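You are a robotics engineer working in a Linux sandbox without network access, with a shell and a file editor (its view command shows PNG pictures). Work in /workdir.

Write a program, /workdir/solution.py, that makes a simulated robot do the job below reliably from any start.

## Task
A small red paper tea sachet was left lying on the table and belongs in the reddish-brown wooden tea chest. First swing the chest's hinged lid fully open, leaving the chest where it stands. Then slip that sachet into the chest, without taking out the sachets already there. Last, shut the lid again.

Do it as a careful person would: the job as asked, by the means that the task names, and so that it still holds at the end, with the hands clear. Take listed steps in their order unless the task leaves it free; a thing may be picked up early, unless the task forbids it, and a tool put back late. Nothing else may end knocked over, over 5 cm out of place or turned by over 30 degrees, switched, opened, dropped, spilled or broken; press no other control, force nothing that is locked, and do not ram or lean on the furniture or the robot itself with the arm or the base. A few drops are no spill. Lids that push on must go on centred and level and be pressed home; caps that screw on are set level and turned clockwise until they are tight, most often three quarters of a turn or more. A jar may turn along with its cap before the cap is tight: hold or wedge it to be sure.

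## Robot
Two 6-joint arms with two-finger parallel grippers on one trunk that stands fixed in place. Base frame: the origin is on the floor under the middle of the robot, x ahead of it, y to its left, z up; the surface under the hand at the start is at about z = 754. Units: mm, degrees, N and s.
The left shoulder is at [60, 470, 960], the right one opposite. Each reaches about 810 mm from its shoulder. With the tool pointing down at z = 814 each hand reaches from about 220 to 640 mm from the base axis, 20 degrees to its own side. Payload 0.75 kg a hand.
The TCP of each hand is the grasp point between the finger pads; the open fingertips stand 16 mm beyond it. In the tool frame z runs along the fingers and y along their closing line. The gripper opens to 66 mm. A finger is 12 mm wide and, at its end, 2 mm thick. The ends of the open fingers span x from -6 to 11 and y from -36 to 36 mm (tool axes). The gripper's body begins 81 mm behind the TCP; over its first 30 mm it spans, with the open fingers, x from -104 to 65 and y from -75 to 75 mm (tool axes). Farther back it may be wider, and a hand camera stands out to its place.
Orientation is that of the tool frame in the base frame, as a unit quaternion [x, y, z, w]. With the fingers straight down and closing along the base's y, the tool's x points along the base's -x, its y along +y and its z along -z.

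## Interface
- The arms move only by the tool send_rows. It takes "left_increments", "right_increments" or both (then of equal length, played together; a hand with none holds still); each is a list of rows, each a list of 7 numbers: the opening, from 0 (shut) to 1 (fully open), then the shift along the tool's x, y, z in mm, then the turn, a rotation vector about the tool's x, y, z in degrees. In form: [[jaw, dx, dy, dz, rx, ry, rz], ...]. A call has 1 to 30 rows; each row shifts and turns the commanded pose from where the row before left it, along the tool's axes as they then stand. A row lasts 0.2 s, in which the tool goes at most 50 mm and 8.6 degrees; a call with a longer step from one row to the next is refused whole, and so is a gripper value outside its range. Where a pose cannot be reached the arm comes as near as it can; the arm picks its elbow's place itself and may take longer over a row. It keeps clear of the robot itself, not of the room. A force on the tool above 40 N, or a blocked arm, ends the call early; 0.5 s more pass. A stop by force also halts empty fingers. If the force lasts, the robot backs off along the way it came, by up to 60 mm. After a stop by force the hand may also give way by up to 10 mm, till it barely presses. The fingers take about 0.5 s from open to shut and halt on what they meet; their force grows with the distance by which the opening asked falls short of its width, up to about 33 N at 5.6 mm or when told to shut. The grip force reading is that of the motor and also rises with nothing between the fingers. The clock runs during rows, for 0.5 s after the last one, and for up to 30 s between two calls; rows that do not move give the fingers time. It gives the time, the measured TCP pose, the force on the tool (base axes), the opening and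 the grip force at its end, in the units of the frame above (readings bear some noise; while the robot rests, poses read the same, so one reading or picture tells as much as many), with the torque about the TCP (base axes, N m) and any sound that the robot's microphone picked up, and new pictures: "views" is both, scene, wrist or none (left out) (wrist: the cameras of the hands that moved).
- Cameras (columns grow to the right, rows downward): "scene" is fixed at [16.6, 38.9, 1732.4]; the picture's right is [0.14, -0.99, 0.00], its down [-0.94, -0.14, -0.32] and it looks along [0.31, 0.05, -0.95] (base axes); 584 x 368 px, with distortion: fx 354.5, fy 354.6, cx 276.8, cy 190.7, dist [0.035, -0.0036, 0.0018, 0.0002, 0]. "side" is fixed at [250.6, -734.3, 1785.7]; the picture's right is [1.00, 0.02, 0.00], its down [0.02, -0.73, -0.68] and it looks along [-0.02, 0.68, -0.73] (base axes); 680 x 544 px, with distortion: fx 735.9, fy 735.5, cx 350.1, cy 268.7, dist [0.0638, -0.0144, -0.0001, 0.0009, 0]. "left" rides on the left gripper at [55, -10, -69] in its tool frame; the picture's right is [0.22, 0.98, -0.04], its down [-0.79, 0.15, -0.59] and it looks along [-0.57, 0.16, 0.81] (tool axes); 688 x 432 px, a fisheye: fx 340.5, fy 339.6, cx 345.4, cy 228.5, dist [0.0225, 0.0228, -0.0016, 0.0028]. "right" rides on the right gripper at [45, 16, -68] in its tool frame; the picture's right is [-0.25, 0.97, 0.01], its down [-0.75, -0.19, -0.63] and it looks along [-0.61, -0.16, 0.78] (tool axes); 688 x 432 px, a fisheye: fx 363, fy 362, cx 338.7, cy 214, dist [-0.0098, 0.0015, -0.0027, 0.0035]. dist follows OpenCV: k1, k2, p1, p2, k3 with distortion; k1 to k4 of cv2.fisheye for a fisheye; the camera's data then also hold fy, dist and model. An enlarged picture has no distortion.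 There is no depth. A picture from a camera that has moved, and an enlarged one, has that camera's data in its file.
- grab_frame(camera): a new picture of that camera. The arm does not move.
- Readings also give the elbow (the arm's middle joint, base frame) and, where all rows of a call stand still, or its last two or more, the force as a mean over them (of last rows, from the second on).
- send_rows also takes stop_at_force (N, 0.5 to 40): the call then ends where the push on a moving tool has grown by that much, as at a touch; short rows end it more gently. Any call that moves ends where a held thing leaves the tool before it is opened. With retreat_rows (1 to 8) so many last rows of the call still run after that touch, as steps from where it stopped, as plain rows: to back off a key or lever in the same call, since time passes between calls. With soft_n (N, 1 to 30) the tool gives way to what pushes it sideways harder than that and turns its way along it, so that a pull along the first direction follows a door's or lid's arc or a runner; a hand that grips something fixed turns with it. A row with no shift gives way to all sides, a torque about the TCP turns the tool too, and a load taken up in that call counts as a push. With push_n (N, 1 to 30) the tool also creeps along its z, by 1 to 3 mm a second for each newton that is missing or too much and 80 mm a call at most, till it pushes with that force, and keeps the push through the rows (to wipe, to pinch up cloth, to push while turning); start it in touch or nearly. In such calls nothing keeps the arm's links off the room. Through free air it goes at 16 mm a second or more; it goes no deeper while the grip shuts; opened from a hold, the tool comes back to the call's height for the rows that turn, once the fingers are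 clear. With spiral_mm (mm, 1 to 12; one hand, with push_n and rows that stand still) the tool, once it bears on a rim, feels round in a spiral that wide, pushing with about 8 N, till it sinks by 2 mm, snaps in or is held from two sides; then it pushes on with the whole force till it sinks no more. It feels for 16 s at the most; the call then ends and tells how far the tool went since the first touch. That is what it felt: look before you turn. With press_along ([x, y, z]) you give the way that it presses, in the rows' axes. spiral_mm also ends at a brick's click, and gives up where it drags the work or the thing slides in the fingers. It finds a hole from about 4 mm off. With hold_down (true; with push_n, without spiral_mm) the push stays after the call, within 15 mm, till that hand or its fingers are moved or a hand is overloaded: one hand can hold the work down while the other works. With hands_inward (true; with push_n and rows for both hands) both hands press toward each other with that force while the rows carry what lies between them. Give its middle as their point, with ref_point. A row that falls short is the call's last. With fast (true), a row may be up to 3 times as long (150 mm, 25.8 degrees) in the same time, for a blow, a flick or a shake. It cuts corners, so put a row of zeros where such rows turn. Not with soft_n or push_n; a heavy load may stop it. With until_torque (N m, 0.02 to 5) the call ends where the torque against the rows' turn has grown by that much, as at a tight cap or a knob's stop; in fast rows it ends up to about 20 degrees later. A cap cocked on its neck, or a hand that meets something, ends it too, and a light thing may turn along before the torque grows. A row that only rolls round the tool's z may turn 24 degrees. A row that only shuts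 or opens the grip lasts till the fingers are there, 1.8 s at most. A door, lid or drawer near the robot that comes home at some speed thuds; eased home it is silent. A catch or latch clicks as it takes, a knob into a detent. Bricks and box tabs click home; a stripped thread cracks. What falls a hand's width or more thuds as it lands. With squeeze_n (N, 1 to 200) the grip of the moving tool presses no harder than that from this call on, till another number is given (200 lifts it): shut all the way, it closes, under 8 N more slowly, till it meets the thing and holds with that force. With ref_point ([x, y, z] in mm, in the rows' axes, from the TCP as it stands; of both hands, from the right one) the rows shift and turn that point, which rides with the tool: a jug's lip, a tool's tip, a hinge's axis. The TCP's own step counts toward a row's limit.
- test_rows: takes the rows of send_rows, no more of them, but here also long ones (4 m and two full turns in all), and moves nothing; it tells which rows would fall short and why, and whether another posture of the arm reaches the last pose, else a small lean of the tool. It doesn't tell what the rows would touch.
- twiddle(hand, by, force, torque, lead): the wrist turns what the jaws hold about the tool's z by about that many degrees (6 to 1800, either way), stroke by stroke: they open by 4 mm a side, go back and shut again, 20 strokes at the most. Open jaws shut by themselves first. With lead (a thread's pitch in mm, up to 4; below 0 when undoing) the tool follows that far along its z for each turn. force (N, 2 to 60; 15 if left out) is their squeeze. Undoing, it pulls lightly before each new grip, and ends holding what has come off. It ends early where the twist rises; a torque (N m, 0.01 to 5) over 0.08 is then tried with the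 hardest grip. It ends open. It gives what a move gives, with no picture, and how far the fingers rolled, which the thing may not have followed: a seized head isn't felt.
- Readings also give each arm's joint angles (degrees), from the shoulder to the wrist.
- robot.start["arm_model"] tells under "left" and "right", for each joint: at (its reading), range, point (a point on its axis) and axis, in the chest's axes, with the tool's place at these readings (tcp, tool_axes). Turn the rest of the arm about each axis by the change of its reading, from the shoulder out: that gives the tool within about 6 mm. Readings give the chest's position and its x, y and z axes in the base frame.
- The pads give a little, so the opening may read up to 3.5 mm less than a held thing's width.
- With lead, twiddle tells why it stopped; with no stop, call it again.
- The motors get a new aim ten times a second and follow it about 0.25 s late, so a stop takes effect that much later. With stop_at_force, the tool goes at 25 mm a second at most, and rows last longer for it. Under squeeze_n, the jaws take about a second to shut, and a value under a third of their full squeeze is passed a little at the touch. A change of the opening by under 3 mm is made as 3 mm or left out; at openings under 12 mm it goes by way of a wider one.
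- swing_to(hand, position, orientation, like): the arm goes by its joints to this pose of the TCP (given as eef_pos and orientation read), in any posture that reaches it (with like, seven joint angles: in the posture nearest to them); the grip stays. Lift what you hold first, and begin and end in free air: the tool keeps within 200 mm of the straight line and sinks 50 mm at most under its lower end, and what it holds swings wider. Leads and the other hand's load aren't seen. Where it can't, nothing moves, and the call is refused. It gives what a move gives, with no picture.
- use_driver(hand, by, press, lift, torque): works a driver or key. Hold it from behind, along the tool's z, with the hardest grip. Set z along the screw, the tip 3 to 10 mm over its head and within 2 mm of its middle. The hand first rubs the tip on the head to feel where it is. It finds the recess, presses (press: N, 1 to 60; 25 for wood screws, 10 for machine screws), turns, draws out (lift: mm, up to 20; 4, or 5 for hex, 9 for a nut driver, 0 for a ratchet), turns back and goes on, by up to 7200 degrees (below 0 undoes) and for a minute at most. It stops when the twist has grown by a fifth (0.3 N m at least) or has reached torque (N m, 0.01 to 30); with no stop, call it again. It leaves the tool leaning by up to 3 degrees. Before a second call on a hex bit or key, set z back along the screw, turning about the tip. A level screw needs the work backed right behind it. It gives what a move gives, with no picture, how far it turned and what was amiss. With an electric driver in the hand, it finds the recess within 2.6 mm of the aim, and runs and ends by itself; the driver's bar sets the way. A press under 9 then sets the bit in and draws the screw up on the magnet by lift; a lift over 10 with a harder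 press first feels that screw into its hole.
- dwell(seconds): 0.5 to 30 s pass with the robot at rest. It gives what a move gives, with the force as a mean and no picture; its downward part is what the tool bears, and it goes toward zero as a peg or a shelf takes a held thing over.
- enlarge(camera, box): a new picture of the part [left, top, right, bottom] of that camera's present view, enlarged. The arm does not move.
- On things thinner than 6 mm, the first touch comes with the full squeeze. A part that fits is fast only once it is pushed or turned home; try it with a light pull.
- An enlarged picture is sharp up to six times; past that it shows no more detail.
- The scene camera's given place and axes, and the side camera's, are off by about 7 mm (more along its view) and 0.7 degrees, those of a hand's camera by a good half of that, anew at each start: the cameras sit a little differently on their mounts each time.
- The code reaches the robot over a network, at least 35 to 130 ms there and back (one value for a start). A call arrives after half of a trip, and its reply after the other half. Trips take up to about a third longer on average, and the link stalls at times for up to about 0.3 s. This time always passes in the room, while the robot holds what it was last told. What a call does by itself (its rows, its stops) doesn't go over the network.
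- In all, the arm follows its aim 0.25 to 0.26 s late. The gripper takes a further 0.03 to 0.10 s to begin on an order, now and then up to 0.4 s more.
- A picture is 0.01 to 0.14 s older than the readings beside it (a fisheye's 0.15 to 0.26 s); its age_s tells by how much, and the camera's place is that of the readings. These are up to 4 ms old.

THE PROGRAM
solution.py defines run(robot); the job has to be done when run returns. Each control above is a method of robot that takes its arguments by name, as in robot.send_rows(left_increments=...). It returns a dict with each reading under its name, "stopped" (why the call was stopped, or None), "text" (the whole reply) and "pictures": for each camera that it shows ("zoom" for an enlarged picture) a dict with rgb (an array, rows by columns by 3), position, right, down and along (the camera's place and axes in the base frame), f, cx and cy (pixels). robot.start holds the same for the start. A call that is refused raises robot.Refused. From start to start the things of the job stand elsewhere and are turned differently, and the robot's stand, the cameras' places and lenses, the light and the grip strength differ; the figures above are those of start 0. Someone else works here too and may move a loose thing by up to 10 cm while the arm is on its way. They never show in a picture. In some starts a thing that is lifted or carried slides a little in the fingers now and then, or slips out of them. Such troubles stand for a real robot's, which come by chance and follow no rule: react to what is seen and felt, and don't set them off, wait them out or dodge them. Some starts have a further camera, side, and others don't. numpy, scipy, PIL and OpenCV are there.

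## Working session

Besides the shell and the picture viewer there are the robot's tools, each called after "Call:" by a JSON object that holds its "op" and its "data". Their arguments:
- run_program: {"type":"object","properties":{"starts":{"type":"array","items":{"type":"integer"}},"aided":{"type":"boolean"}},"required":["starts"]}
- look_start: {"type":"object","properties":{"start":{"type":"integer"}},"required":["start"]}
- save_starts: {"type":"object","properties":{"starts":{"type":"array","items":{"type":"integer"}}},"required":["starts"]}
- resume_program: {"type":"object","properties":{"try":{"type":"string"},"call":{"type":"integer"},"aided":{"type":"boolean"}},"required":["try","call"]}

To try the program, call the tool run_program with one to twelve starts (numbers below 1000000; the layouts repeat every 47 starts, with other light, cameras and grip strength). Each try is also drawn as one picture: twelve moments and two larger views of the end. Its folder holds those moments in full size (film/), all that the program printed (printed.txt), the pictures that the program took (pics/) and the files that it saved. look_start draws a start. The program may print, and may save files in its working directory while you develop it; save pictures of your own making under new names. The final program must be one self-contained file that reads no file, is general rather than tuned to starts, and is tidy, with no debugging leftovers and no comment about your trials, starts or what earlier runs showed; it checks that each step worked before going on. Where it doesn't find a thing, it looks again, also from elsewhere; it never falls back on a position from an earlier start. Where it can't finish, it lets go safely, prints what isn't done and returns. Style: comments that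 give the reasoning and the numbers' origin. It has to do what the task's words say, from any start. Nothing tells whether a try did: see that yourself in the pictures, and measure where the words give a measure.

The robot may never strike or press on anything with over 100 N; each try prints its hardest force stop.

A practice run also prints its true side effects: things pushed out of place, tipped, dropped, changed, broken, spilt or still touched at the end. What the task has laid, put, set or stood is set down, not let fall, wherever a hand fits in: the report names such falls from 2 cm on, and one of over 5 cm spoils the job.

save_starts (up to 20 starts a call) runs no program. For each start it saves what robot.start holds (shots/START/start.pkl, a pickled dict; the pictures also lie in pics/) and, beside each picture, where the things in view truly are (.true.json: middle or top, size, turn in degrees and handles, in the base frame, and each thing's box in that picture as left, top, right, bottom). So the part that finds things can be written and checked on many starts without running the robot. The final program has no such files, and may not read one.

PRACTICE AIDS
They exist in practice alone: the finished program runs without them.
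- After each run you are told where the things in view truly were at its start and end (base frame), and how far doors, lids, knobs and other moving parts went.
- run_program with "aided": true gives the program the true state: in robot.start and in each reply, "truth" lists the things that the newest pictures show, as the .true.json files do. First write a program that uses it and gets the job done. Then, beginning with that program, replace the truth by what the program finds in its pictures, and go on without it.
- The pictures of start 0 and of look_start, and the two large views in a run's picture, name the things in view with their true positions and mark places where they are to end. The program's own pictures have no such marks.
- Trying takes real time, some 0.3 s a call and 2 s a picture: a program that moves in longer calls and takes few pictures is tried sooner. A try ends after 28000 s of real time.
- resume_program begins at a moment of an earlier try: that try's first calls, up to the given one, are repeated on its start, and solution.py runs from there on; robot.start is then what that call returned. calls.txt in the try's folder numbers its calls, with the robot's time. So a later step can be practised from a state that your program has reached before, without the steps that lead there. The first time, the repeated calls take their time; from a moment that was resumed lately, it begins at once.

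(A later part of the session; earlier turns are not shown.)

```bash
cd /workdir && sed -n 1,420p solution.py
```

```text
"""Opens the tea chest, stands the stray red sachet in a free compartment, and shuts the lid.

Chest and sachet are found by fitting wire models to the edges in a fixed camera's picture. The
arms' readings are off by more than the knob is wide, so before each contact the same models are
fitted in the hand camera's picture, which tells where the hand really is against the thing.

1. The lid is lifted halfway by its knob, then pushed to its stop while the other hand holds the
   chest down.
2. The sachet is slid clear if a hand would not fit round it, taken across its width, and let go
   low in the compartment.
3. The lid is pulled halfway down by its knob and eased shut from above.

Each step is checked in new pictures. After a setback (a thing moved, a miss, a slip) the hands
withdraw, and the step is planned anew from what is then seen.
"""

from collections import Counter
from contextlib import contextmanager, suppress
from functools import lru_cache
from itertools import product

import cv2
import numpy as np
from scipy.spatial import cKDTree
from scipy.spatial.transform import Rotation

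# ------------------------------------------------------------------ geometry
# Poses are 4 x 4 matrices; lengths are in mm and angles in degrees.

UP = np.array([0.0, 0.0, 1.0])


def unit(v):
    v = np.asarray(v, float)
    return v / (np.linalg.norm(v, axis=-1, keepdims=True) + 1e-12)


def rot(axis, degrees):
    c, s = np.cos(np.radians(degrees)), np.sin(np.radians(degrees))
    return np.array({"x": [[1, 0, 0], [0, c, -s], [0, s, c]],
                     "y": [[c, 0, s], [0, 1, 0], [-s, 0, c]],
                     "z": [[c, -s, 0], [s, c, 0], [0, 0, 1]]}[axis])


def from_rotvec(degrees):
    return cv2.Rodrigues(np.radians(np.asarray(degrees, float)))[0]


def to_rotvec(R):
    return Rotation.from_matrix(R).as_rotvec(degrees=True)


def pose(R=np.eye(3), position=(0, 0, 0)):
    T = np.eye(4)
    T[:3, :3], T[:3, 3] = R, position
    return T


def inverse(T):
    return pose(T[:3, :3].T, -T[:3, :3].T @ T[:3, 3])


def apply(T, points):
    return np.asarray(points, float) @ T[:3, :3].T + T[:3, 3]


def shifted(T, by):
    return pose(T[:3, :3], T[:3, 3] + by)


def nudged(T, change):
    """T shifted by change[:3] and turned about its origin by change[3:6]."""
    return pose(from_rotvec(change[3:6]) @ T[:3, :3], T[:3, 3] + change[:3])


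def nudge(A, B):
    """The change that takes A to B."""
    return np.r_[B[:3, 3] - A[:3, 3], to_rotvec(B[:3, :3] @ A[:3, :3].T)]


def heading(v):
    return np.degrees(np.arctan2(v[1], v[0]))


def wrap(degrees, period=360):
    return (degrees + period / 2) % period - period / 2


def poses_between(A, B, step, turn=6.0):
    """Evenly spaced poses from A (left out) to B."""
    change = nudge(A, B)
    n = max(1, int(np.ceil(max(np.linalg.norm(change[:3]) / step, np.linalg.norm(change[3:]) / turn))))
    return [nudged(A, change * i / n) for i in range(1, n + 1)]


# ------------------------------------------------------------------ pictures

class View:
    """A picture with its lens and its camera's pose."""

    def __init__(self, picture):
        self.rgb = np.asarray(picture["rgb"], np.float32)
        self.size = np.array(self.rgb.shape[1::-1])
        axes = np.column_stack([picture[k] for k in ("right", "down", "along")])
        self.pose = pose(Rotation.from_matrix(axes).as_matrix(), picture["position"])
        self.f = np.array([picture["f"], picture.get("fy", picture["f"])])
        self.centre = np.array([picture["cx"], picture["cy"]])
        self.fisheye = picture.get("model") == "fisheye"
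        self.dist = np.r_[picture.get("dist", []), np.zeros(5)][:5]

    def lens(self, points):
        """Pixels of points given in the camera's frame."""
        xy, z, k = points[..., :2], points[..., 2:], self.dist
        if self.fisheye:
            t = np.arctan2(np.linalg.norm(xy, axis=-1, keepdims=True), z)
            t2 = np.minimum(t * t, 2.0)     # the polynomial only holds within the picture
            xy = unit(xy) * t * (1 + t2 * (k[0] + t2 * (k[1] + t2 * (k[2] + t2 * k[3]))))
        else:
            xy = xy / np.maximum(z, 1.0)
            if k.any():
                x, y = xy[..., :1], xy[..., 1:]
                r2 = np.minimum(x * x + y * y, 2.0)
                xy = (xy * (1 + r2 * (k[0] + r2 * (k[1] + r2 * k[4])) + 2 * (k[2] * y + k[3] * x))
                      + r2 * k[[3, 2]])
        return xy * self.f + self.centre

    def project(self, points):
        """Pixels of points given in the base frame."""
        return self.lens(apply(inverse(self.pose), points))

    def shows(self, pixels, margin=2):
        return np.all((pixels >= margin) & (pixels <= self.size - 1 - margin), axis=-1)


def sample(image, pixels):
    """The image's values at pixels (rows x columns x 2), interpolated."""
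    return cv2.remap(image, pixels.astype(np.float32), None, cv2.INTER_LINEAR,
                     borderMode=cv2.BORDER_REPLICATE)


# -------------------------------------------------------------- edge fitting
# Everything is located by laying a wire model over a picture. A model is a function
# from its parameters to "ticks" in the camera's frame: an array N x 2 x 3 that holds
# points on the edges, each with a second point 1 mm further along its edge.

def ticks(a, b, spacing):
    a, b = np.asarray(a, float), np.asarray(b, float)
    n = max(2, int(round(np.linalg.norm(b - a) / spacing)))
    points = a + (b - a) * ((np.arange(n) + 0.5) / n)[:, None]
    return np.stack([points, points + unit(b - a)], axis=1)


class Edges:
    """The edges of one picture, and the fitting of a model to them."""

    def __init__(self, view, image=None, faint=2.0):
        """Without an image, all colour edges count. With one (a single channel), only those
        that have the higher value to the right of the tick. faint: half-weight gradient."""
        self.view, self.faint, self.signed = view, faint, image is not None
        if image is None:
            image = 100 * np.log(view.rgb + 30)     # edges in shade then count like lit ones
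        image = cv2.GaussianBlur(image.astype(np.float32), (0, 0), 1.0)
        self.gx, self.gy = (cv2.Sobel(image, cv2.CV_32F, *d, scale=1 / 8) for d in ((1, 0), (0, 1)))
        self.hidden = np.zeros(view.rgb.shape[:2], np.float32)

    def _across(self, model, x, reach):
        """Pixels and normals of the ticks, and the edges found across each of them."""
        ends = self.view.lens(model(x))
        at, along = ends[:, 0], unit(ends[:, 1] - ends[:, 0])
        normal = along[:, ::-1] * [-1, 1]
        steps = np.arange(-reach - 1, reach + 2)
        pixels = at[:, None] + steps[:, None] * normal[:, None]
        gx, gy = (np.atleast_3d(sample(g, pixels)) for g in (self.gx, self.gy))
        nx, ny = normal[:, :1, None], normal[:, 1:, None]
        rise = gx * nx + gy * ny
        rise = rise[..., 0] if self.signed else np.linalg.norm(rise, axis=2)
        askew = np.linalg.norm(gy * nx - gx * ny, axis=2)[:, 1:-1]
        before, here, after = rise[:, :-2], rise[:, 1:-1], rise[:, 2:]
        seen = (self.view.shows(pixels) & (sample(self.hidden, pixels) == 0))[:, 1:-1]
        strength = np.maximum(here - 2 * askew, 0) * ((here > before) & (here >= after) & seen)
        place = steps[1:-1] + np.clip((after - before) / (2 * (2 * here - before - after) + 1e-6), -1, 1)
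        return at, normal, place, strength ** 2 / (strength ** 2 + self.faint ** 2), seen[:, reach]

    def _slopes(self, model, x, sigma, at, normal):
        """How far each tick moves across its edge, in pixels for one sigma of each parameter."""
        return np.column_stack([np.sum((self.view.lens(model(x + d * 0.01)[:, 0]) - at) * normal, 1) * 100
                                for d in np.diag(sigma)])

    def support(self, model, x, within=1.5):
        """For each tick, how well an edge bears it out (0 to 1), and whether it is in view."""
        _, _, place, weight, seen = self._across(model, x, int(2 * within) + 1)
        return np.max(weight * np.exp(-0.5 * (place / within) ** 2), axis=1), seen

    def share(self, model, x):
        """The share of the ticks in view that lie on an edge; small if few are in view."""
        borne, seen = self.support(model, x)
        return borne[seen].sum() / max(seen.sum(), 60)

    def evidence(self, model, x):
        """Ticks on an edge less ticks off one. Unlike the share, this compares models of
        different size fairly: a shut chest has few edges, and most are also an open one's."""
        borne, seen = self.support(model, x)
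        return np.sum(2 * borne[seen] - 1)

    def refine(self, model, x, mean, sigma, widths=(5, 3, 2, 1.5, 1.2)):
        """Pulls the model onto the edges near it; mean and sigma say what was known before."""
        x = np.array(x, float)
        for width in widths:
            at, normal, place, weight, _ = self._across(model, x, int(3 * width) + 1)
            J = self._slopes(model, x, sigma, at, normal)
            step = np.zeros(len(x))
            for _ in range(5):
                pull = weight * np.exp(-0.5 * ((place - (J @ step)[:, None]) / width) ** 2)
                # 0.15 stands for "no edge here". Neighbouring ticks share their errors,
                # so each counts as a measurement of only 2 px (a weight of 1/4).
                pull /= 4 * (pull.sum(1, keepdims=True) + 0.15)
                step = np.linalg.solve((J.T * pull.sum(1)) @ J + np.eye(len(x)),
                                       J.T @ (pull * place).sum(1) - (x - mean) / sigma)
            x += step * sigma
        return x

    def guesses(self, model, mean, sigma, count, reach=90):
        """Distinct parameter sets near which the model meets many edges. Random draws are
        improved step by step against a table of the edges across each tick."""
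        at, normal, _, weight, _ = self._across(model, mean, reach)
        J = self._slopes(model, mean, sigma, at, normal).astype(np.float32)
        rows = np.arange(len(J)) * (2 * reach + 1) + reach
        stride = np.linalg.cholesky(np.linalg.inv(J.T @ J / len(J) + 25 * np.eye(len(mean))))
        random = np.random.default_rng(0)
        draws = random.normal(size=(6000, len(mean))) * 1.2
        for width, keep in ((8, 1200), (4, 400), (2, 200)):
            table = cv2.GaussianBlur(weight.astype(np.float32), (6 * width + 1, 1), width)
            table = np.minimum(table * width * 2.5, 1)
            # Cluttered parts of the picture have edges everywhere and so prove less.
            table = (table - 0.5 * cv2.blur(table, (41, 1))).ravel()

            def worth(d):
                moved = np.clip(np.rint(d.astype(np.float32) @ J.T), -reach, reach).astype(int)
                return table[moved + rows].sum(1) - (d ** 2).sum(1)

            draws = draws[np.argsort(-worth(draws))[:keep]]
            value = worth(draws)
            for _ in range(12):
                trial = draws + random.normal(size=draws.shape) @ stride.T * width * 0.45
                trial_value = worth(trial)
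                better = trial_value > value
                draws[better], value[better] = trial[better], trial_value[better]
        chosen = []
        for d in draws[np.argsort(-value)]:
            if len(chosen) < count and all(np.sqrt(np.mean((J @ (d - c)) ** 2)) > 4 for c in chosen):
                chosen.append(d)
        return [mean + d * sigma for d in chosen]

    def fit(self, model, mean, sigma, tries=8):
        """The best parameters, and their share."""
        mean, sigma = np.asarray(mean, float), np.asarray(sigma, float)
        starts = [mean] + (self.guesses(model, mean, sigma, tries) if tries else [])
        best = max((self.refine(model, x, mean, sigma) for x in starts),
                   key=lambda x: self.support(model, x)[0].sum() - np.sum(((x - mean) / sigma) ** 2))
        return best, self.share(model, best)


# -------------------------------------------------------------------- shapes
# Proportions were measured on enlarged pictures. The chest and the sachet vary in size,
# so each carries a scale that is fitted anew.

JAWS = 66.0                         # the full opening
TIP = np.array([3.5, 0.0, 16.4])    # between the fingers' ends, in the tool frame
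TABLE_Z = 750.0                     # only a first guess: the hand camera and touch do the rest
PLATFORM = ((-400, -700, 780), (175, 700, 833))     # the robot's own plate, as test_rows guards it


def finger_point(opening, side, x, back, out=0.0):
    """A point `back` mm behind a finger's end and `out` mm off its slanting inner face."""
    return x, side * (opening / 2 + 0.093 * back + out), TIP[2] - back


def finger_ticks(opening):
    """The fingers' edges that face the hand camera: end, two flanks, window, outer ridge."""
    lines = [((8.4, 0), (-1.5, 0), 1), ((8.4, 0), (17.4, 45), 2), ((-1.5, 0), (-18.5, 50), 2),
             ((2.5, 17.6), (7.5, 42.6), 2), ((2.5, 17.6), (-7.9, 47.6), 2),
             ((8.4, 0, 2), (17.4, 45, 17.5), 2)]
    return np.concatenate([ticks(finger_point(opening, side, *a), finger_point(opening, side, *b), gap)
                           for side in (-1, 1) for a, b, gap in lines])


def finger_outline(opening, side, backs):
    """The four corners of a finger's cross-section at each distance behind its end."""
    knots, backs = (0, 45, 70, 85), np.asarray(backs, float)
    return np.hstack([finger_point(opening, side, np.interp(backs, knots, xs), backs,
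                                   np.interp(backs, knots, outs))
                      for xs in ((8.4, 17.4, 32, 32), (-1.5, -17, -25, -28))
                      for outs in ((0, 0, 0, 0), (2, 17.5, 27, 34))]).T


@lru_cache
def hand_outline(opening):
    """Points on the whole hand: fingers, their rail, the body with the camera, and the wrist."""
    fingers = [finger_outline(opening, side, np.linspace(0, 85, 9)) for side in (-1, 1)]
    rail = product((-28, 32), range(-75, 76, 25), [-81])
    body = product(np.linspace(-104, 65, 9), (-28, 0, 28), (-81, -115))
    camera = product((42, 62), (-25, 25), [-60])
    wrist = product([35], (-25, 25), (-150, -200))
    return np.concatenate(fingers + [[*rail, *body, *camera, *wrist]])


def box_distance(points, low, high):
    """Distance of points from a box, negative inside it."""
    over = np.maximum(np.subtract(low, points), np.subtract(points, high))
    return np.linalg.norm(np.maximum(over, 0), axis=-1) + np.minimum(over.max(-1), 0)


def behind(points, eye, boxes, margin=-1):
    """Which points the boxes hide. By default these shrink, so as not to hide their own edges."""
    sight, hidden = eye - points + 1e-9, np.zeros(points.shape[:-1], bool)
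    for low, high in boxes:
        a, b = (np.subtract(low, margin) - points) / sight, (np.add(high, margin) - points) / sight
        hidden |= np.maximum(np.minimum(a, b).max(-1), 0) < np.maximum(a, b).min(-1)
    return hidden


def frame_ticks(x0, x1, y, z):
    corners = [(x0, -y, z), (x0, y, z), (x1, y, z), (x1, -y, z)]
    return [ticks(corners[i - 1], corners[i], 7) for i in range(4)]


def box_ticks(x0, x1, y, z0, z1):
    # The short uprights alone fix the place along the chest, so their ticks stand closer.
    return (frame_ticks(x0, x1, y, z0) + frame_ticks(x0, x1, y, z1)
            + [ticks((x, side * y, z0), (x, side * y, z1), 3) for x in (x0, x1) for side in (-1, 1)])


def tray_boxes(x0, x1, z0, z1, panel):
    """The four 6 mm walls and the panel of the chest's base or lid."""
    return [((x0, -150, z0), (x0 + 6, 150, z1)), ((x1 - 6, -150, z0), (x1, 150, z1)),
            ((x0, -150, z0), (x1, -144, z1)), ((x0, 144, z0), (x1, 150, z1)),
            ((x0, -150, panel), (x1, 150, panel + 6))]


class Chest:
    """Own frame: origin under the middle, x from the knob to the hinge, z up. At scale 1 the
    base is 155 x 300 x 45 and the lid 36 high. The lid's frame has its origin on the hinge."""

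    HINGE = (77.5, 0, 45)
    OPEN = 92.0                             # the hinge's stop
    KNOB = np.array([-167.0, 0, 15.3])      # middle of its head, in the lid's frame
    KNOB_RADII = np.array([3.4, 6.7, 6.7])
    SLOTS = (-109, -36, 36, 109)            # y of the compartments, each 69 wide
    DIVIDER = np.array([-16.5, 0, 43])      # the edge that the sachets lean on
    FLOOR = 6.0
    # The edges are rounded, so they show up to a millimetre off those sizes.
    BASE_TICKS = np.concatenate(
        box_ticks(-77.2, 77.5, 148.8, 0.5, 45) + [ticks((-78.2, -150, 16.5), (-78.2, 150, 16.5), 7)]
        + [ticks((-71, y + side, 42.6), (71, y + side, 42.6), 8) for y in (-72, 0, 72) for side in (-2, 2)])
    LID_TICKS = np.concatenate(box_ticks(-154.8, -0.7, 149.3, 0.5, 35.3)
                               + frame_ticks(-149.5, -6.5, 144, 28.6) + frame_ticks(-149.5, -6.5, 144, 0.5))

    def __init__(self, T, scale, angle):
        self.T, self.scale, self.angle = T, scale, angle
        self.yaw = heading(T[:3, 0])

    def lid(self, angle=None):
        return pose(rot("y", self.angle if angle is None else angle), self.HINGE)

    def world(self, points):
        return apply(self.T, np.multiply(points, self.scale))

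    def own(self, points):
        return apply(inverse(self.T), points) / self.scale

    def knob(self, angle=None):
        return self.world(apply(self.lid(angle), self.KNOB))

    def with_lid_at(self, angle):
        return Chest(self.T, self.scale, angle)

    def distance(self, points):
        """Of points from the base and the lid, the knob left aside."""
        own = self.own(points)
        on_lid = apply(inverse(self.lid()), own)
        return self.scale * np.minimum(box_distance(own, (-77.5, -150, -20), (77.5, 150, 45)),
                                       box_distance(on_lid, (-155, -150, 0), (0, 150, 36)))

    def hides(self, points, eye, margin):
        """Which points lie in or behind the open chest."""
        boxes = [((-77.5, -150, 0), (77.5, 150, 47)), ((77.5, -150, 0), (119, 150, 200))]
        return behind(self.own(points), self.own(eye), boxes, margin)

    def edges_from(self, eye):
        """A function from the lid's angle to the ticks (own frame) that are seen from the eye."""
        eye, to_lid = self.own(eye), inverse(self.lid())
        sight = unit((apply(to_lid, eye) - self.KNOB) / self.KNOB_RADII)
        across = unit(np.cross(sight, (0, 1, 0)))
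        turn = np.linspace(0, 2 * np.pi, 40, endpoint=False)[:, None, None] + [[0], [0.1]]
        knob = self.KNOB + self.KNOB_RADII * (np.cos(turn) * across + np.sin(turn) * np.cross(sight, across))
        solid = tray_boxes(-77.5, 77.5, 0, 45, 0) + [((-55, -141, 6), (-8, 141, 62))]     # with the sachets
        if self.angle < 3:
            solid = [((-77.5, -150, 0), (77.5, 150, 80))]

        def seen(points):
            return ~(behind(points, eye, solid)
                     | behind(apply(to_lid, points), apply(to_lid, eye), tray_boxes(-155, 0, 0, 36, 30)))

        base = self.BASE_TICKS[seen(self.BASE_TICKS[:, 0])]
        lid = np.concatenate([self.LID_TICKS, knob])
        lid = lid[seen(apply(self.lid(), lid[:, 0]))]
        return lambda angle: np.concatenate([base, apply(self.lid(angle), lid)])


class Sachet:
    """Own frame: origin in the middle, x along its length, y across its width, z up."""

    SIZE = np.array([68.0, 60.0, 5.0])
    ROUNDING = 1.5

    def __init__(self, T, scale):
        self.T, self.scale = T, scale
        self.half = self.SIZE * scale / 2
        self.centre, self.yaw = T[:3, 3], heading(T[:3, 0])
```

View /workdir/runs/044_start1042/film.png

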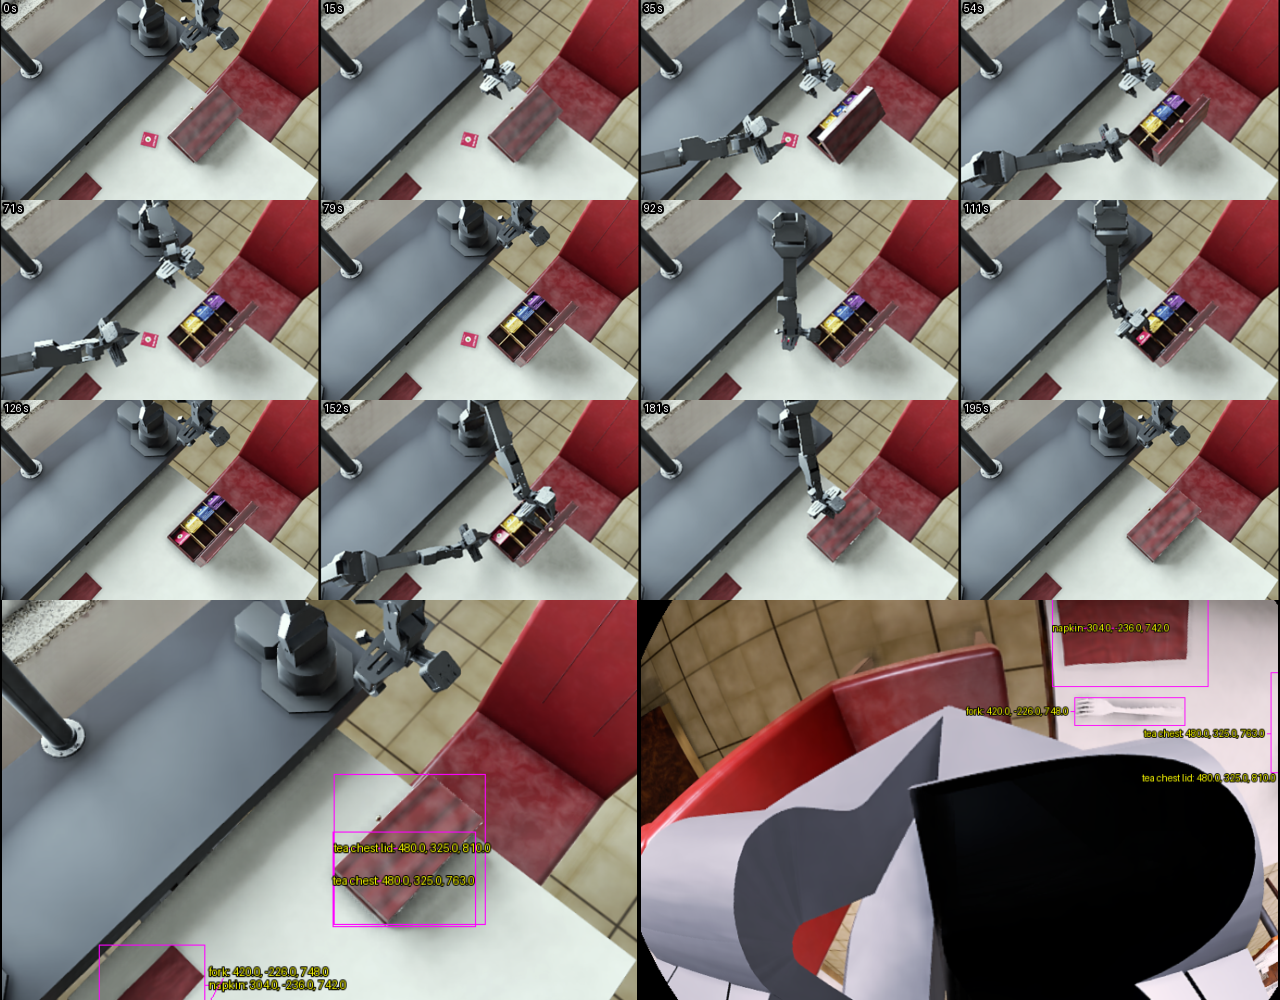

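```bash
cd /workdir && ls runs/044_start1042/film && for s in $(seq 1037 1048); do echo -n "$s: "; cat runs/044_start$s/printed.txt | tr '\n' '|'; echo; done; for s in $(seq 1025 1036); do echo -n "$s: "; cat runs/043_start$s/printed.txt | tr '\n' '|'; echo; done; cmp solution.py runs/044_start1042/solution.py && cmp solution.py runs/043_start1033/solution.py && echo same
```

```text
00_0s.png
01_15s.png
02_35s.png
03_54s.png
04_71s.png
05_79s.png
06_92s.png
07_111s.png
08_126s.png
09_152s.png
10_181s.png
11_195s.png
1037: Done: the sachet is in the chest and the lid is shut.|
1038: Done: the sachet is in the chest and the lid is shut.|
1039: Done: the sachet is in the chest and the lid is shut.|
1040: Done: the sachet is in the chest and the lid is shut.|
1041: Done: the sachet is in the chest and the lid is shut.|
1042: Done: the sachet is in the chest and the lid is shut.|
1043: Done: the sachet is in the chest and the lid is shut.|
1044: Done: the sachet is in the chest and the lid is shut.|
1045: Done: the sachet is in the chest and the lid is shut.|
1046: Done: the sachet is in the chest and the lid is shut.|
1047: Done: the sachet is in the chest and the lid is shut.|
1048: Done: the sachet is in the chest and the lid is shut.|
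1025: Done: the sachet is in the chest and the lid is shut.|
1026: Done: the sachet is in the chest and the lid is shut.|
1027: Done: the sachet is in the chest and the lid is shut.|
1028: Setback while trying to put the sachet into the chest: the sachet is no longer where it was|Done: the sachet is in the chest and the lid is shut.|
1029: Setback while trying to shut the lid: the hand camera does not show the chest where it was|Done: the sachet is in the chest and the lid is shut.|
1030: Done: the sachet is in the chest and the lid is shut.|
1031: Setback while trying to shut the lid: the arm fell short|Done: the sachet is in the chest and the lid is shut.|
1032: Done: the sachet is in the chest and the lid is shut.|
1033: Done: the sachet is in the chest and the lid is shut.|
1034: Done: the sachet is in the chest and the lid is shut.|
1035: Done: the sachet is in the chest and the lid is shut.|
1036: Done: the sachet is in the chest and the lid is shut.|
same
```

```bash
cd /workdir && sed -n 421,900p solution.py
```

```text
    def corners(self, margin=0.0):
        signs = np.array([(1, 1, 0), (1, -1, 0), (-1, -1, 0), (-1, 1, 0)])
        return apply(self.T, signs * (self.half + margin))

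    def outline_from(self, eye):
        """Ticks (own frame, scale 1) round its silhouette, clockwise as the eye sees them."""
        eye = apply(inverse(self.T), eye) / self.scale
        core, sides = self.SIZE / 2 - self.ROUNDING, []
        for out in np.array([(1, 0, 0), (0, 1, 0), (-1, 0, 0), (0, -1, 0)]):
            beyond = (eye - out * core) @ out
            middle = (out - UP * np.sign(beyond)) * core + self.ROUNDING * unit(out * eye[2] - UP * beyond)
            along = np.cross(out, UP) * (core - 2)
            sides.append(ticks(middle - along, middle + along, 1.5))
        return np.concatenate(sides)


# ------------------------------------------------------------ finding things

def redness(rgb):
    """About 0 on the white table and the grey robot, 0.2 to 0.9 on the wood and the sachet."""
    return (rgb[..., 0] - rgb[..., 1]) / (rgb[..., 0] + rgb[..., 1] + 20)


def level_grid(centre, radius, step):
    x, y = np.meshgrid(*[np.arange(-radius, radius + 1, step)] * 2, indexing="ij")
    return np.dstack([x, y, 0 * x]) + centre


def red_rectangles(view, grid, size, full, count, ignore=None):
    """Places and yaws at which a red rectangle stands out from a paler rim, best first. The
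    picture is redrawn from above onto the grid, so that sizes are in mm. Redness counts up to
    `full`. The rim tells it from the chairs, the size from the napkin."""
    step, pixels = grid[1, 0, 0] - grid[0, 0, 0], view.project(grid)
    rgb, shown = sample(view.rgb, pixels), view.shows(pixels)
    if not shown.any():
        return []
    white = np.median(rgb[shown & (rgb.min(2) >= np.percentile(rgb.min(2)[shown], 70))], 0) + 1
    rgb = rgb * white.mean() / white        # the table tells the colour cast
    red, tan = (np.clip(redness(rgb[..., ::channel]) / full, 0, 1) for channel in (1, 2))
    red[~shown], tan[~shown] = 0.2, 0.6
    if ignore is not None:
        red[ignore] = tan[ignore] = 0.1
    rim = min(size) / 5
    patch = level_grid(np.zeros(3), step * np.ceil((np.hypot(*size) / 2 + 1.5 * rim) / step), step)

    def mean(image, where):
        return cv2.filter2D(image, -1, where / where.sum(), borderType=cv2.BORDER_REPLICATE)

    yaws, scores = np.arange(-90, 90, 7.5), []
    for yaw in yaws:
        outside = (np.abs(patch @ rot("z", yaw))[..., :2] - np.divide(size, 2)).max(2)
        scores.append(mean(red, outside < 0) - mean(tan, (outside > 0) & (outside < rim)))
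    best, best_yaw, found = np.max(scores, 0), yaws[np.argmax(scores, 0)], []
    while len(found) < count and best.max() > 0.08:
        at = np.unravel_index(best.argmax(), best.shape)
        found.append(pose(rot("z", best_yaw[at]), grid[at]))
        best[np.linalg.norm(grid - grid[at], axis=2) < min(size) * 0.8] = 0
    return found


def sharp_edges(view, grid):
    """Where the picture, redrawn onto the grid, has the edge of a thing or of the table. Such
    a step is over twice as steep at a blur of one cell as at three; a shadow's rim is not."""
    image = 100 * np.log(sample(cv2.GaussianBlur(view.rgb, (0, 0), 0.6), view.project(grid)) + 30)
    fine, coarse = (np.hypot(*np.gradient(cv2.GaussianBlur(image, (0, 0), blur), axis=(0, 1))).max(2)
                    for blur in (1, 3))
    return fine > 1.6 * coarse + 1.5


def fit_chest(view, guess):
    """The chest as seen from afar, and the share of its edges that are borne out. Which edges
    show depends on the lid, so the fit starts from several angles. A tilt takes up the error
    in the camera's axes: 0.7 degrees for a fixed one, 2 to 6 for a hand's."""
    edges, to_camera, eye = Edges(view), inverse(view.pose), view.pose[:3, 3]
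    tilt = 3 if view.fisheye else 0.5

    def attempt(angle, scale, scale_doubt):
        chest, x = Chest(guess.T, scale, angle), None
        mean, sigma = np.r_[np.zeros(6), scale, angle], np.r_[12, 12, 0.01, tilt, tilt, 5, scale_doubt, 3]
        for _ in range(2):
            shape = chest.edges_from(eye)

            def model(x):
                return apply(to_camera @ nudged(guess.T, x), shape(x[7]) * x[6])

            x = edges.fit(model, mean, sigma, 4)[0] if x is None else edges.refine(model, x, mean, sigma)
            chest = Chest(pose(rot("z", guess.yaw + x[5]), guess.T[:3, 3] + x[:3]), x[6], max(x[7], 0))
        possible = x[7] > -2 and abs(x[6] - guess.scale) < 0.14
        return possible, edges.evidence(model, x), chest, edges.share(model, x) * possible

    chest, share = max((attempt(angle, guess.scale, 0.04) for angle in (0, 7, *range(14, 93, 13))),
                       key=lambda found: found[:2])[2:]
    # The walls' inner edges may have been taken for the outer ones, which lie 4 % further out.
    wider = attempt(chest.angle, chest.scale * 1.04, 0.005)[2:]
    return wider if wider[1] > share else (chest, share)


def red_edges(view, sachet):
    """Edges into red, scaled by how red the sachet is in this light."""
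    inside = view.project(apply(sachet.T, level_grid(np.zeros(3), 24, 4)))
    red = view.rgb[..., 0] - view.rgb[..., 1]
    return Edges(view, red * 100 / max(np.percentile(sample(red, inside), 75), 25), faint=5.0)


def fit_sachet(view, guess):
    """A sachet that lies level, and the share of its outline that is borne out. It is nearly
    square, so both ways round are tried."""
    edges, to_camera, found = red_edges(view, guess), inverse(view.pose), []
    for quarter in (0, 90):
        start = guess.T @ pose(rot("z", quarter))
        shape = Sachet(start, guess.scale).outline_from(view.pose[:3, 3])
        x, share = edges.fit(lambda x: apply(to_camera @ nudged(start, x), shape * x[6]),
                             [0, 0, 0, 0, 0, 0, guess.scale], [4, 4, 0.01, 0.01, 0.01, 6, 0.03], 3)
        found.append((Sachet(nudged(start, x), x[6]), share))
    return max(found, key=lambda f: f[1])


# ---------------------------------------------------------------------- arms

class Setback(Exception):
    """A step did not go as planned; the hands withdraw and the step is planned anew."""


def downward(yaw, pitch=0.0):
    """The tool pointing down with its camera looking along yaw, then swung forward by pitch."""
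    return rot("z", yaw) @ rot("y", 180 - pitch)


def placing(R, tool_point, place):
    """The tool pose that puts a point of the tool frame at a place."""
    return pose(R, place - R @ tool_point)


def drawn_back(T, distance):
    return T @ pose(position=(0, 0, -distance))


class Arm:
    """One arm. Its methods take true poses, in the frame in which the things were found. How
    the readings differ from those is learnt from the pictures of the hand camera."""

    # Links and joint ranges as arm_model gives them (its third joint does not move).
    UPPER, CRANK, FORE, HAND = 305.9, 11.31, 300.0, 199.75
    LOW, HIGH = np.array([-175, -104, 2, -175, -105, -175]), np.array([175, 70, 178, 175, 126, 175])

    def __init__(self, robot, name):
        self.robot, self.name, self.reply = robot, name, robot.start
        self.side = 1 if name == "left" else -1
        self.shoulder = np.add(robot.start["chest position"], (60, 470 * self.side, 0))
        self.command, self.jaw = self.read(), min(self.opening, JAWS)
        self.way = np.zeros(6)          # which way each joint last turned, -1 to 1
        # A Kalman filter's state and covariance: the offsets of the six joints, which add up to
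        # the stated 2 to 6 degrees, and the shift that the fixed camera's error gives all things.
        self.estimate, self.covariance = np.zeros(9), np.diag([1, 1, 1.5, 2, 2, 2, 15, 15, 15]) ** 2
        self.errors = np.zeros(6), np.zeros(3), np.eye(3)   # in use: of joints, position, tool axes
        self.camera, self.camera_share = None, 0.0
        self.parked = False
        self.held = None                # the sachet between the fingers, in the tool frame

    @property
    def opening(self):
        return self.reply[self.name + "_opening"]

    @property
    def joints(self):
        return np.delete(self.reply[self.name + "_joint angles"], 2)

    def read(self):
        return pose(Rotation.from_quat(self.reply[self.name + "_orientation"]).as_matrix(),
                    self.reply[self.name + "_eef_pos"])

    def tool(self):
        bias, offset, twist = self.errors
        return shifted(self.forward(self.posture(self.read(), self.joints) + bias) @ pose(twist), offset)

    def joints_for(self, T, near=None):
        """The joint readings at which the tool truly is at T."""
        bias, offset, twist = self.errors
        return self.posture(shifted(T @ pose(twist.T), -offset), near) - bias

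    def learn(self, T):
        """Takes T as where the tool truly is. The joints' offsets carry over to other postures;
        what they leave unexplained is kept as well, but holds only nearby."""
        q = self.posture(self.read(), self.joints)
        H = np.column_stack([nudge(self.forward(q), self.forward(q + d)) for d in np.eye(6)] + [np.eye(6, 3)])
        news, P = nudge(self.forward(q), T) - H @ self.estimate, self.covariance
        spread = H @ P @ H.T + np.diag([3, 3, 3, 1, 1, 1]) ** 2
        spread *= max(1, news @ np.linalg.solve(spread, news) / 12)     # an odd look counts for less
        gain = P @ H.T @ np.linalg.inv(spread)
        self.estimate, self.covariance = self.estimate + gain @ news, P - gain @ H @ P
        expected = self.forward(q + self.estimate[:6])
        self.errors = self.estimate[:6], T[:3, 3] - expected[:3, 3], expected[:3, :3].T @ T[:3, :3]

    def holds(self):
        """Whether the sachet is still there. The pads give by up to 3.5 mm and its width is
        known to a few more, but fingers that have lost it shut much further."""
        if self.held and not 2 * self.held.half[1] - 9 < self.opening:
            self.held = None
        return self.held is not None

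    # ---- kinematics

    def forward(self, q):
        base = rot("z", -self.side * q[0])
        fore = base @ rot("y", q[1] + q[2])
        R = fore @ rot("z", -self.side * q[3]) @ rot("y", q[4]) @ rot("z", -self.side * q[5])
        return pose(R, self.shoulder + self.UPPER * (base @ rot("y", q[1] + self.CRANK))[:, 2]
                    + self.FORE * fore[:, 2] + self.HAND * R[:, 2])

    def wrist(self, T):
        return T[:3, 3] - self.HAND * T[:3, 2] - self.shoulder

    def posture(self, T, near=None):
        """Joint angles for T, elbow up; of the wrist's two ways, the one nearer to `near`."""
        w = self.wrist(T)
        d = np.linalg.norm(w)
        lean, above, below = np.degrees(np.arccos(np.clip(
            [w[2] / d, (self.UPPER ** 2 + d * d - self.FORE ** 2) / (2 * self.UPPER * d),
             (self.FORE ** 2 + d * d - self.UPPER ** 2) / (2 * self.FORE * d)], -1, 1)))
        R = (rot("z", heading(w)) @ rot("y", lean + below)).T @ T[:3, :3]
        roll = 0 if near is None else -self.side * near[3]
        roll += wrap(heading(R[:, 2]) - roll, 180)
        R = rot("z", -roll) @ R
        return np.array([-self.side * heading(w), lean - above - self.CRANK, above + below + self.CRANK,
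                         -self.side * roll, heading(R[[2, 0], 2]), -self.side * heading(R[1, [1, 0]])])

    def ease(self, T, opening=JAWS, near=None):
        """How much room the arm has at T, in mm or degrees, whichever limit is nearest: reach,
        joint ranges, a straight wrist (where its two roll joints whirl) or the robot's plate.
        The last 20 mm of reach are left out: there friction alone reads as a 40 N force."""
        q, spare = self.joints_for(T, near), (3, 3, 3, 8, 3, 12)
        return min((586 - np.linalg.norm(self.wrist(T) - self.errors[1])) / 2,
                   *(q - self.LOW - spare), *(self.HIGH - spare - q), 2 * (abs(q[4]) - 8),
                   box_distance(apply(self.forward(q), hand_outline(opening)), *PLATFORM).min())

    def ease_along(self, poses, opening):
        """The least ease on a way through the poses, with the wrist winding on as it really will.
        The approach to the first pose may be tighter, since it need not be exact."""
        at, q = (poses[0], None) if self.parked else (self.tool(), self.joints)
        least = np.inf
        for target in poses:
            steps = poses_between(at, target, 60, 10)
            for T in steps:
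                before, q = q, self.joints_for(T, q)
                if before is not None and abs(q[5] - before[5]) > 180:      # through the wrist's stop
                    return -180
                least = min(least, self.ease(T, opening, q) + 5 * (target is poses[0] and T is not steps[-1]))
            at = target
        return least

    def within_reach(self, T):
        """T drawn level toward the shoulder, if need be, till the arm has some reach to spare."""
        w = self.wrist(T) - self.errors[1]
        return shifted(T, unit(w * (1, 1, 0)) * min(np.sqrt(565 ** 2 - w[2] ** 2) - np.hypot(*w[:2]), 0))

    def aloft(self, T):
        """T raised so far that a swing, which may sink by 50 mm, clears the open lid, and drawn
        toward the shoulder till it is within reach."""
        T = shifted(T, max(0, TABLE_Z + 290 - T[2, 3]) * UP)
        inward = -unit(self.wrist(T) * (1, 1, 0))
        nearer = [shifted(T, inward * far) for far in range(0, 181, 20)]
        return max(nearer, key=lambda T: min(self.ease(T), 10))

    # ---- moving

    def _leading(self, q):
        """The command under which the joints come to rest at q. Friction makes each trail by an
        amount that depends on which way it turns (measured from the joint readings; the
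        shoulder's grows with its lever)."""
        lever = np.hypot(*self.wrist(self.forward(q))[:2])
        rising = np.array([0.17, -0.1, 0.25, 0.1, 0.25, 0.2])
        falling = np.array([-0.14, -lever / 190, -0.85, -0.45, -0.35, -0.12])
        return self.forward(q + falling + (rising - falling) * (self.way + 1) / 2)

    def _send(self, rows, strict=True, **options):
        """A stop is a setback; so is falling short, if strict."""
        for first in range(0, len(rows), 30):
            options[self.name + "_increments"] = rows[first:first + 30]
            self.reply = self.robot.send_rows(**options)
            trouble = self.reply["stopped"]
            if trouble or "out of reach" in self.reply["text"]:
                # The robot goes on from where it gave up, but the soft arm may rest a centimetre
                # from there. A swing to where it rests makes the commanded pose known again.
                self.command = self.read()
                with suppress(self.robot.Refused):
                    self._swing(self.command, self.joints)
                if trouble or strict:
                    raise Setback(trouble or "the arm fell short")
                return

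    def _swing(self, T, q):
        self.reply = self.robot.swing_to(hand=self.name, position=T[:3, 3].tolist(),
                                         orientation=Rotation.from_matrix(T[:3, :3]).as_quat().tolist(),
                                         like=np.insert(q, 2, 0).tolist())
        self.command = self.read() if self.reply["stopped"] else T

    def move(self, *targets, step=25, jaw=None, strict=True):
        """Through the targets in straight lines, at most `step` mm a row."""
        self.jaw, self.parked = self.jaw if jaw is None else float(jaw), False
        at, q, rows = self.tool(), self.posture(self.read(), self.joints), []
        for target in targets:
            for T in poses_between(at, target, step):
                before, q = q, self.joints_for(T, q)
                self.way = np.clip(self.way + wrap(q - before) / 0.15, -1, 1)
                for command in poses_between(self.command, self._leading(q), 48, 8.4):  # a row's limits
                    row, self.command = inverse(self.command) @ command, command
                    rows.append([self.jaw / JAWS, *row[:3, 3].tolist(), *to_rotvec(row[:3, :3]).tolist()])
            at = target
        self._send(rows, strict)

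    def grip(self, opening, **options):
        self.jaw = float(opening)
        self._send([[self.jaw / JAWS, 0, 0, 0, 0, 0, 0]] * 3, **options)

    def release(self, opening):
        """Opens the jaws. If they stop short, they are braced between two walls and would take
        the chest along, so they ease off and rise before they try again."""
        for _ in range(4):
            self.grip(opening)
            if self.opening > opening - 1.5:    # free jaws come within about a millimetre
                return
            with suppress(Setback):             # the move ends early if the sachet comes free in it
                self.move(shifted(self.tool(), 10 * UP), step=2, jaw=max(self.opening - 2, 0))

    def let_go(self, away):
        """Opens the jaws, takes them away and feels whether they are empty. A wide sachet that sits
        askew can stay wedged in them, to fall out later; the feeling also squares it up."""
        held, here = self.held, self.tool()
        for _ in range(3):
            self.held = None
            self.release(JAWS)
            self.move(away, step=8)
            self.grip(40)
            self.held = held
            if not self.holds():
                return
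            self.move(here, step=8)
        raise Setback("the sachet stayed in the open fingers")

    def swing(self, T):
        """By the joints, through free air, so that the wrist never winds up against a stop."""
        self.errors = self.estimate[:6], self.estimate[6:], np.eye(3)
        q = self.joints_for(T)
        self._swing(self.forward(q), q)
        self.parked = False
        if self.reply["stopped"]:
            raise Setback(self.reply["stopped"])

    def approach(self, *poses, jaw):
        """A move that need not be exact. A parked arm first swings to above the first pose."""
        if self.parked:
            self.swing(self.aloft(poses[0]))
        self.move(*poses, jaw=jaw, strict=False)
        if abs(self.joints[4]) < 8:     # a straight move stalls where the wrist is straight too
            self.swing(poses[-1])

    def park(self):
        """Up and to its own side, out of the way of the other arm and of the fixed cameras."""
        if not self.parked:
            self.move(self.aloft(self.tool()), step=40, strict=False)
            self.swing(pose(downward(0), (270, 450 * self.side, 1080)))
            self.parked = True

    # ---- seeing

    def look(self):
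        """A picture of the hand camera, posed where that camera truly is. Its mount is some
        3 mm off the given place; the fingers, which it always shows, tell by how much."""
        self.reply = self.robot.dwell(seconds=0.5)      # pictures are up to 0.26 s old
        view = View(self.robot.grab_frame(camera=self.name)["pictures"][self.name])
        if self.camera_share < 0.8:
            given, fingers = inverse(self.read()) @ view.pose, finger_ticks(self.opening)
            x, share = Edges(view).fit(lambda x: apply(inverse(nudged(given, x)), fingers),
                                       np.zeros(6), [4, 4, 4, 0.4, 0.4, 0.4])
            if share >= self.camera_share:
                self.camera, self.camera_share = nudged(given, x * (share > 0.5)), share
        view.pose = self.tool() @ self.camera
        return view

    def mask(self, view, held=None):
        """1 where the fingers, or a held sachet, hide the scene. The fisheye bends the fingers,
        so they are drawn in short pieces."""
        pieces = [finger_outline(self.opening, side, (back, back + 8))
                  for side in (-1, 1) for back in range(0, 80, 8)]
        if held:
            pieces.append(apply(held.T, level_grid(np.zeros(3), 1, 0.5).reshape(-1, 3) * (held.half + 1)))
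        mask = np.zeros(view.rgb.shape[:2], np.float32)
        for piece in pieces:
            pixels = np.clip(view.lens(apply(inverse(self.camera), piece)), -3000, 3000)
            cv2.fillConvexPoly(mask, cv2.convexHull(pixels.astype(np.int32)), 1)
        return cv2.dilate(mask, np.ones((7, 7)))

    def sight_chest(self, view, chest, angles, shift, turn):
        """Where the tool truly is, judged by the chest in its picture; the lid's angle; and the
        share borne out. The fit starts from each of the angles; shift and turn say how far off
        the tool may be."""
        edges, tool, found = Edges(view), self.tool(), []
        edges.hidden = self.mask(view, self.held)
        for angle in angles:
            # A lid that stands at its stop is a landmark itself.
            sigma = np.r_[np.ones(3) * shift, np.ones(3) * turn, 0.01 if angle >= Chest.OPEN else 2.0]
            x = mean = np.r_[np.zeros(6), angle]
            for search in (True, False):    # the second round knows better which edges are hidden
                shape = chest.with_lid_at(x[6]).edges_from((nudged(tool, x) @ self.camera)[:3, 3])

                def model(x):
                    return apply(inverse(nudged(tool, x) @ self.camera) @ chest.T, shape(x[6]) * chest.scale)

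                x = edges.fit(model, mean, sigma)[0] if search else edges.refine(model, x, mean, sigma)
            possible = -5 < x[6] < Chest.OPEN + 4
            worth = possible, edges.evidence(model, x) - 2 * np.sum((x / sigma)[:6] ** 2)
            found.append((worth, nudged(tool, x), x[6], edges.share(model, x) * possible))
        return max(found, key=lambda f: f[0])[1:]

    def sight_sachet(self, view, sachet, shift, turn):
        """Where the tool truly is, judged by the lying sachet, and the share borne out."""
        edges, tool = red_edges(view, sachet), self.tool()
        edges.hidden = self.mask(view)
        shape = apply(sachet.T, sachet.outline_from(view.pose[:3, 3]) * sachet.scale)
        x, share = edges.fit(lambda x: apply(inverse(nudged(tool, x) @ self.camera), shape),
                             np.zeros(6), [shift] * 3 + [turn] * 3)
        return nudged(tool, x), share

    def check_held(self, view):
        """Checks that the sachet is in the fingers, and learns how it sits there now. The pads
        leave it free to slide along itself and to swing about the closing line, but little else.
        Close by, glare may bleach it, so edges of any colour count."""
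        if not self.holds():
            raise Setback("the sachet is not in the fingers")
        edges, held = Edges(view), self.held
        edges.hidden = self.mask(view)
        pinch = pose(held.T[:3, :3], TIP - held.half * UP)
        shape = held.outline_from(self.camera[:3, 3]) * held.scale

        def moved(x):
            return pinch @ nudged(np.eye(4), x) @ inverse(pinch) @ held.T

        def model(x):
            return apply(inverse(self.camera) @ moved(x), shape)

        unmoved = edges.share(model, np.zeros(6))
        x, share = edges.fit(model, np.zeros(6), [5, 1, 1.2, 1.5, 7, 1.5])
        # If it has caught on something, it has swung much further. That takes good evidence and no
        # outward slide, because the rim of a wall that hides its end can pass for that end.
        for swing in (30, 42, 54):
            swung, evidence = edges.fit(model, [2, 0, 0, 0, swing, 0], [1.5, 1, 1.2, 1.5, 5, 1.5])
            if evidence > max(share, 0.72, unmoved + 0.5) and swung[0] > -3:
                x, share = swung, evidence
        if share > max(0.6, unmoved + 0.15):
            self.held = Sachet(moved(x), held.scale)


# ------------------------------------------------------------- the workplace

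# How far off a hand may be, in mm and degrees: after a long way, and just after a look.
ROUGHLY, CLOSELY = (14, 3), (5, 1.5)


class Workplace:
    """The arms, what is known of the chest, and the looking and planning that all steps share."""

    def __init__(self, robot):
        self.robot = robot
        self.arms = Arm(robot, "left"), Arm(robot, "right")
        self.chest = None
        self.overview = None    # the picture in which the chest was last found
        self.chosen = set()     # the plans of the present attempt
        self.failed = Counter()     # how often each plan was part of an attempt that failed

    def best_plan(self, arms, choices, room, cost):
        """Of all arms and choices, the one that best weighs room against cost: (room, arm, choice).
        A lack of room outweighs any cost; more than 15 mm or degrees of it gains nothing. One
        failure may be chance and counts little against a plan, but each further one counts more."""
        def worth(plan):
            return (10 * min(plan[0], 0) + min(plan[0], 6) + min(plan[0], 15) / 3
                    - cost(*plan[2]) - 1.5 * self.failed[plan[1:]] ** 2)

        best = max(((room(arm, *choice), arm, choice) for choice in choices for arm in arms), key=worth)
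        self.chosen.add(best[1:])
        return best
```

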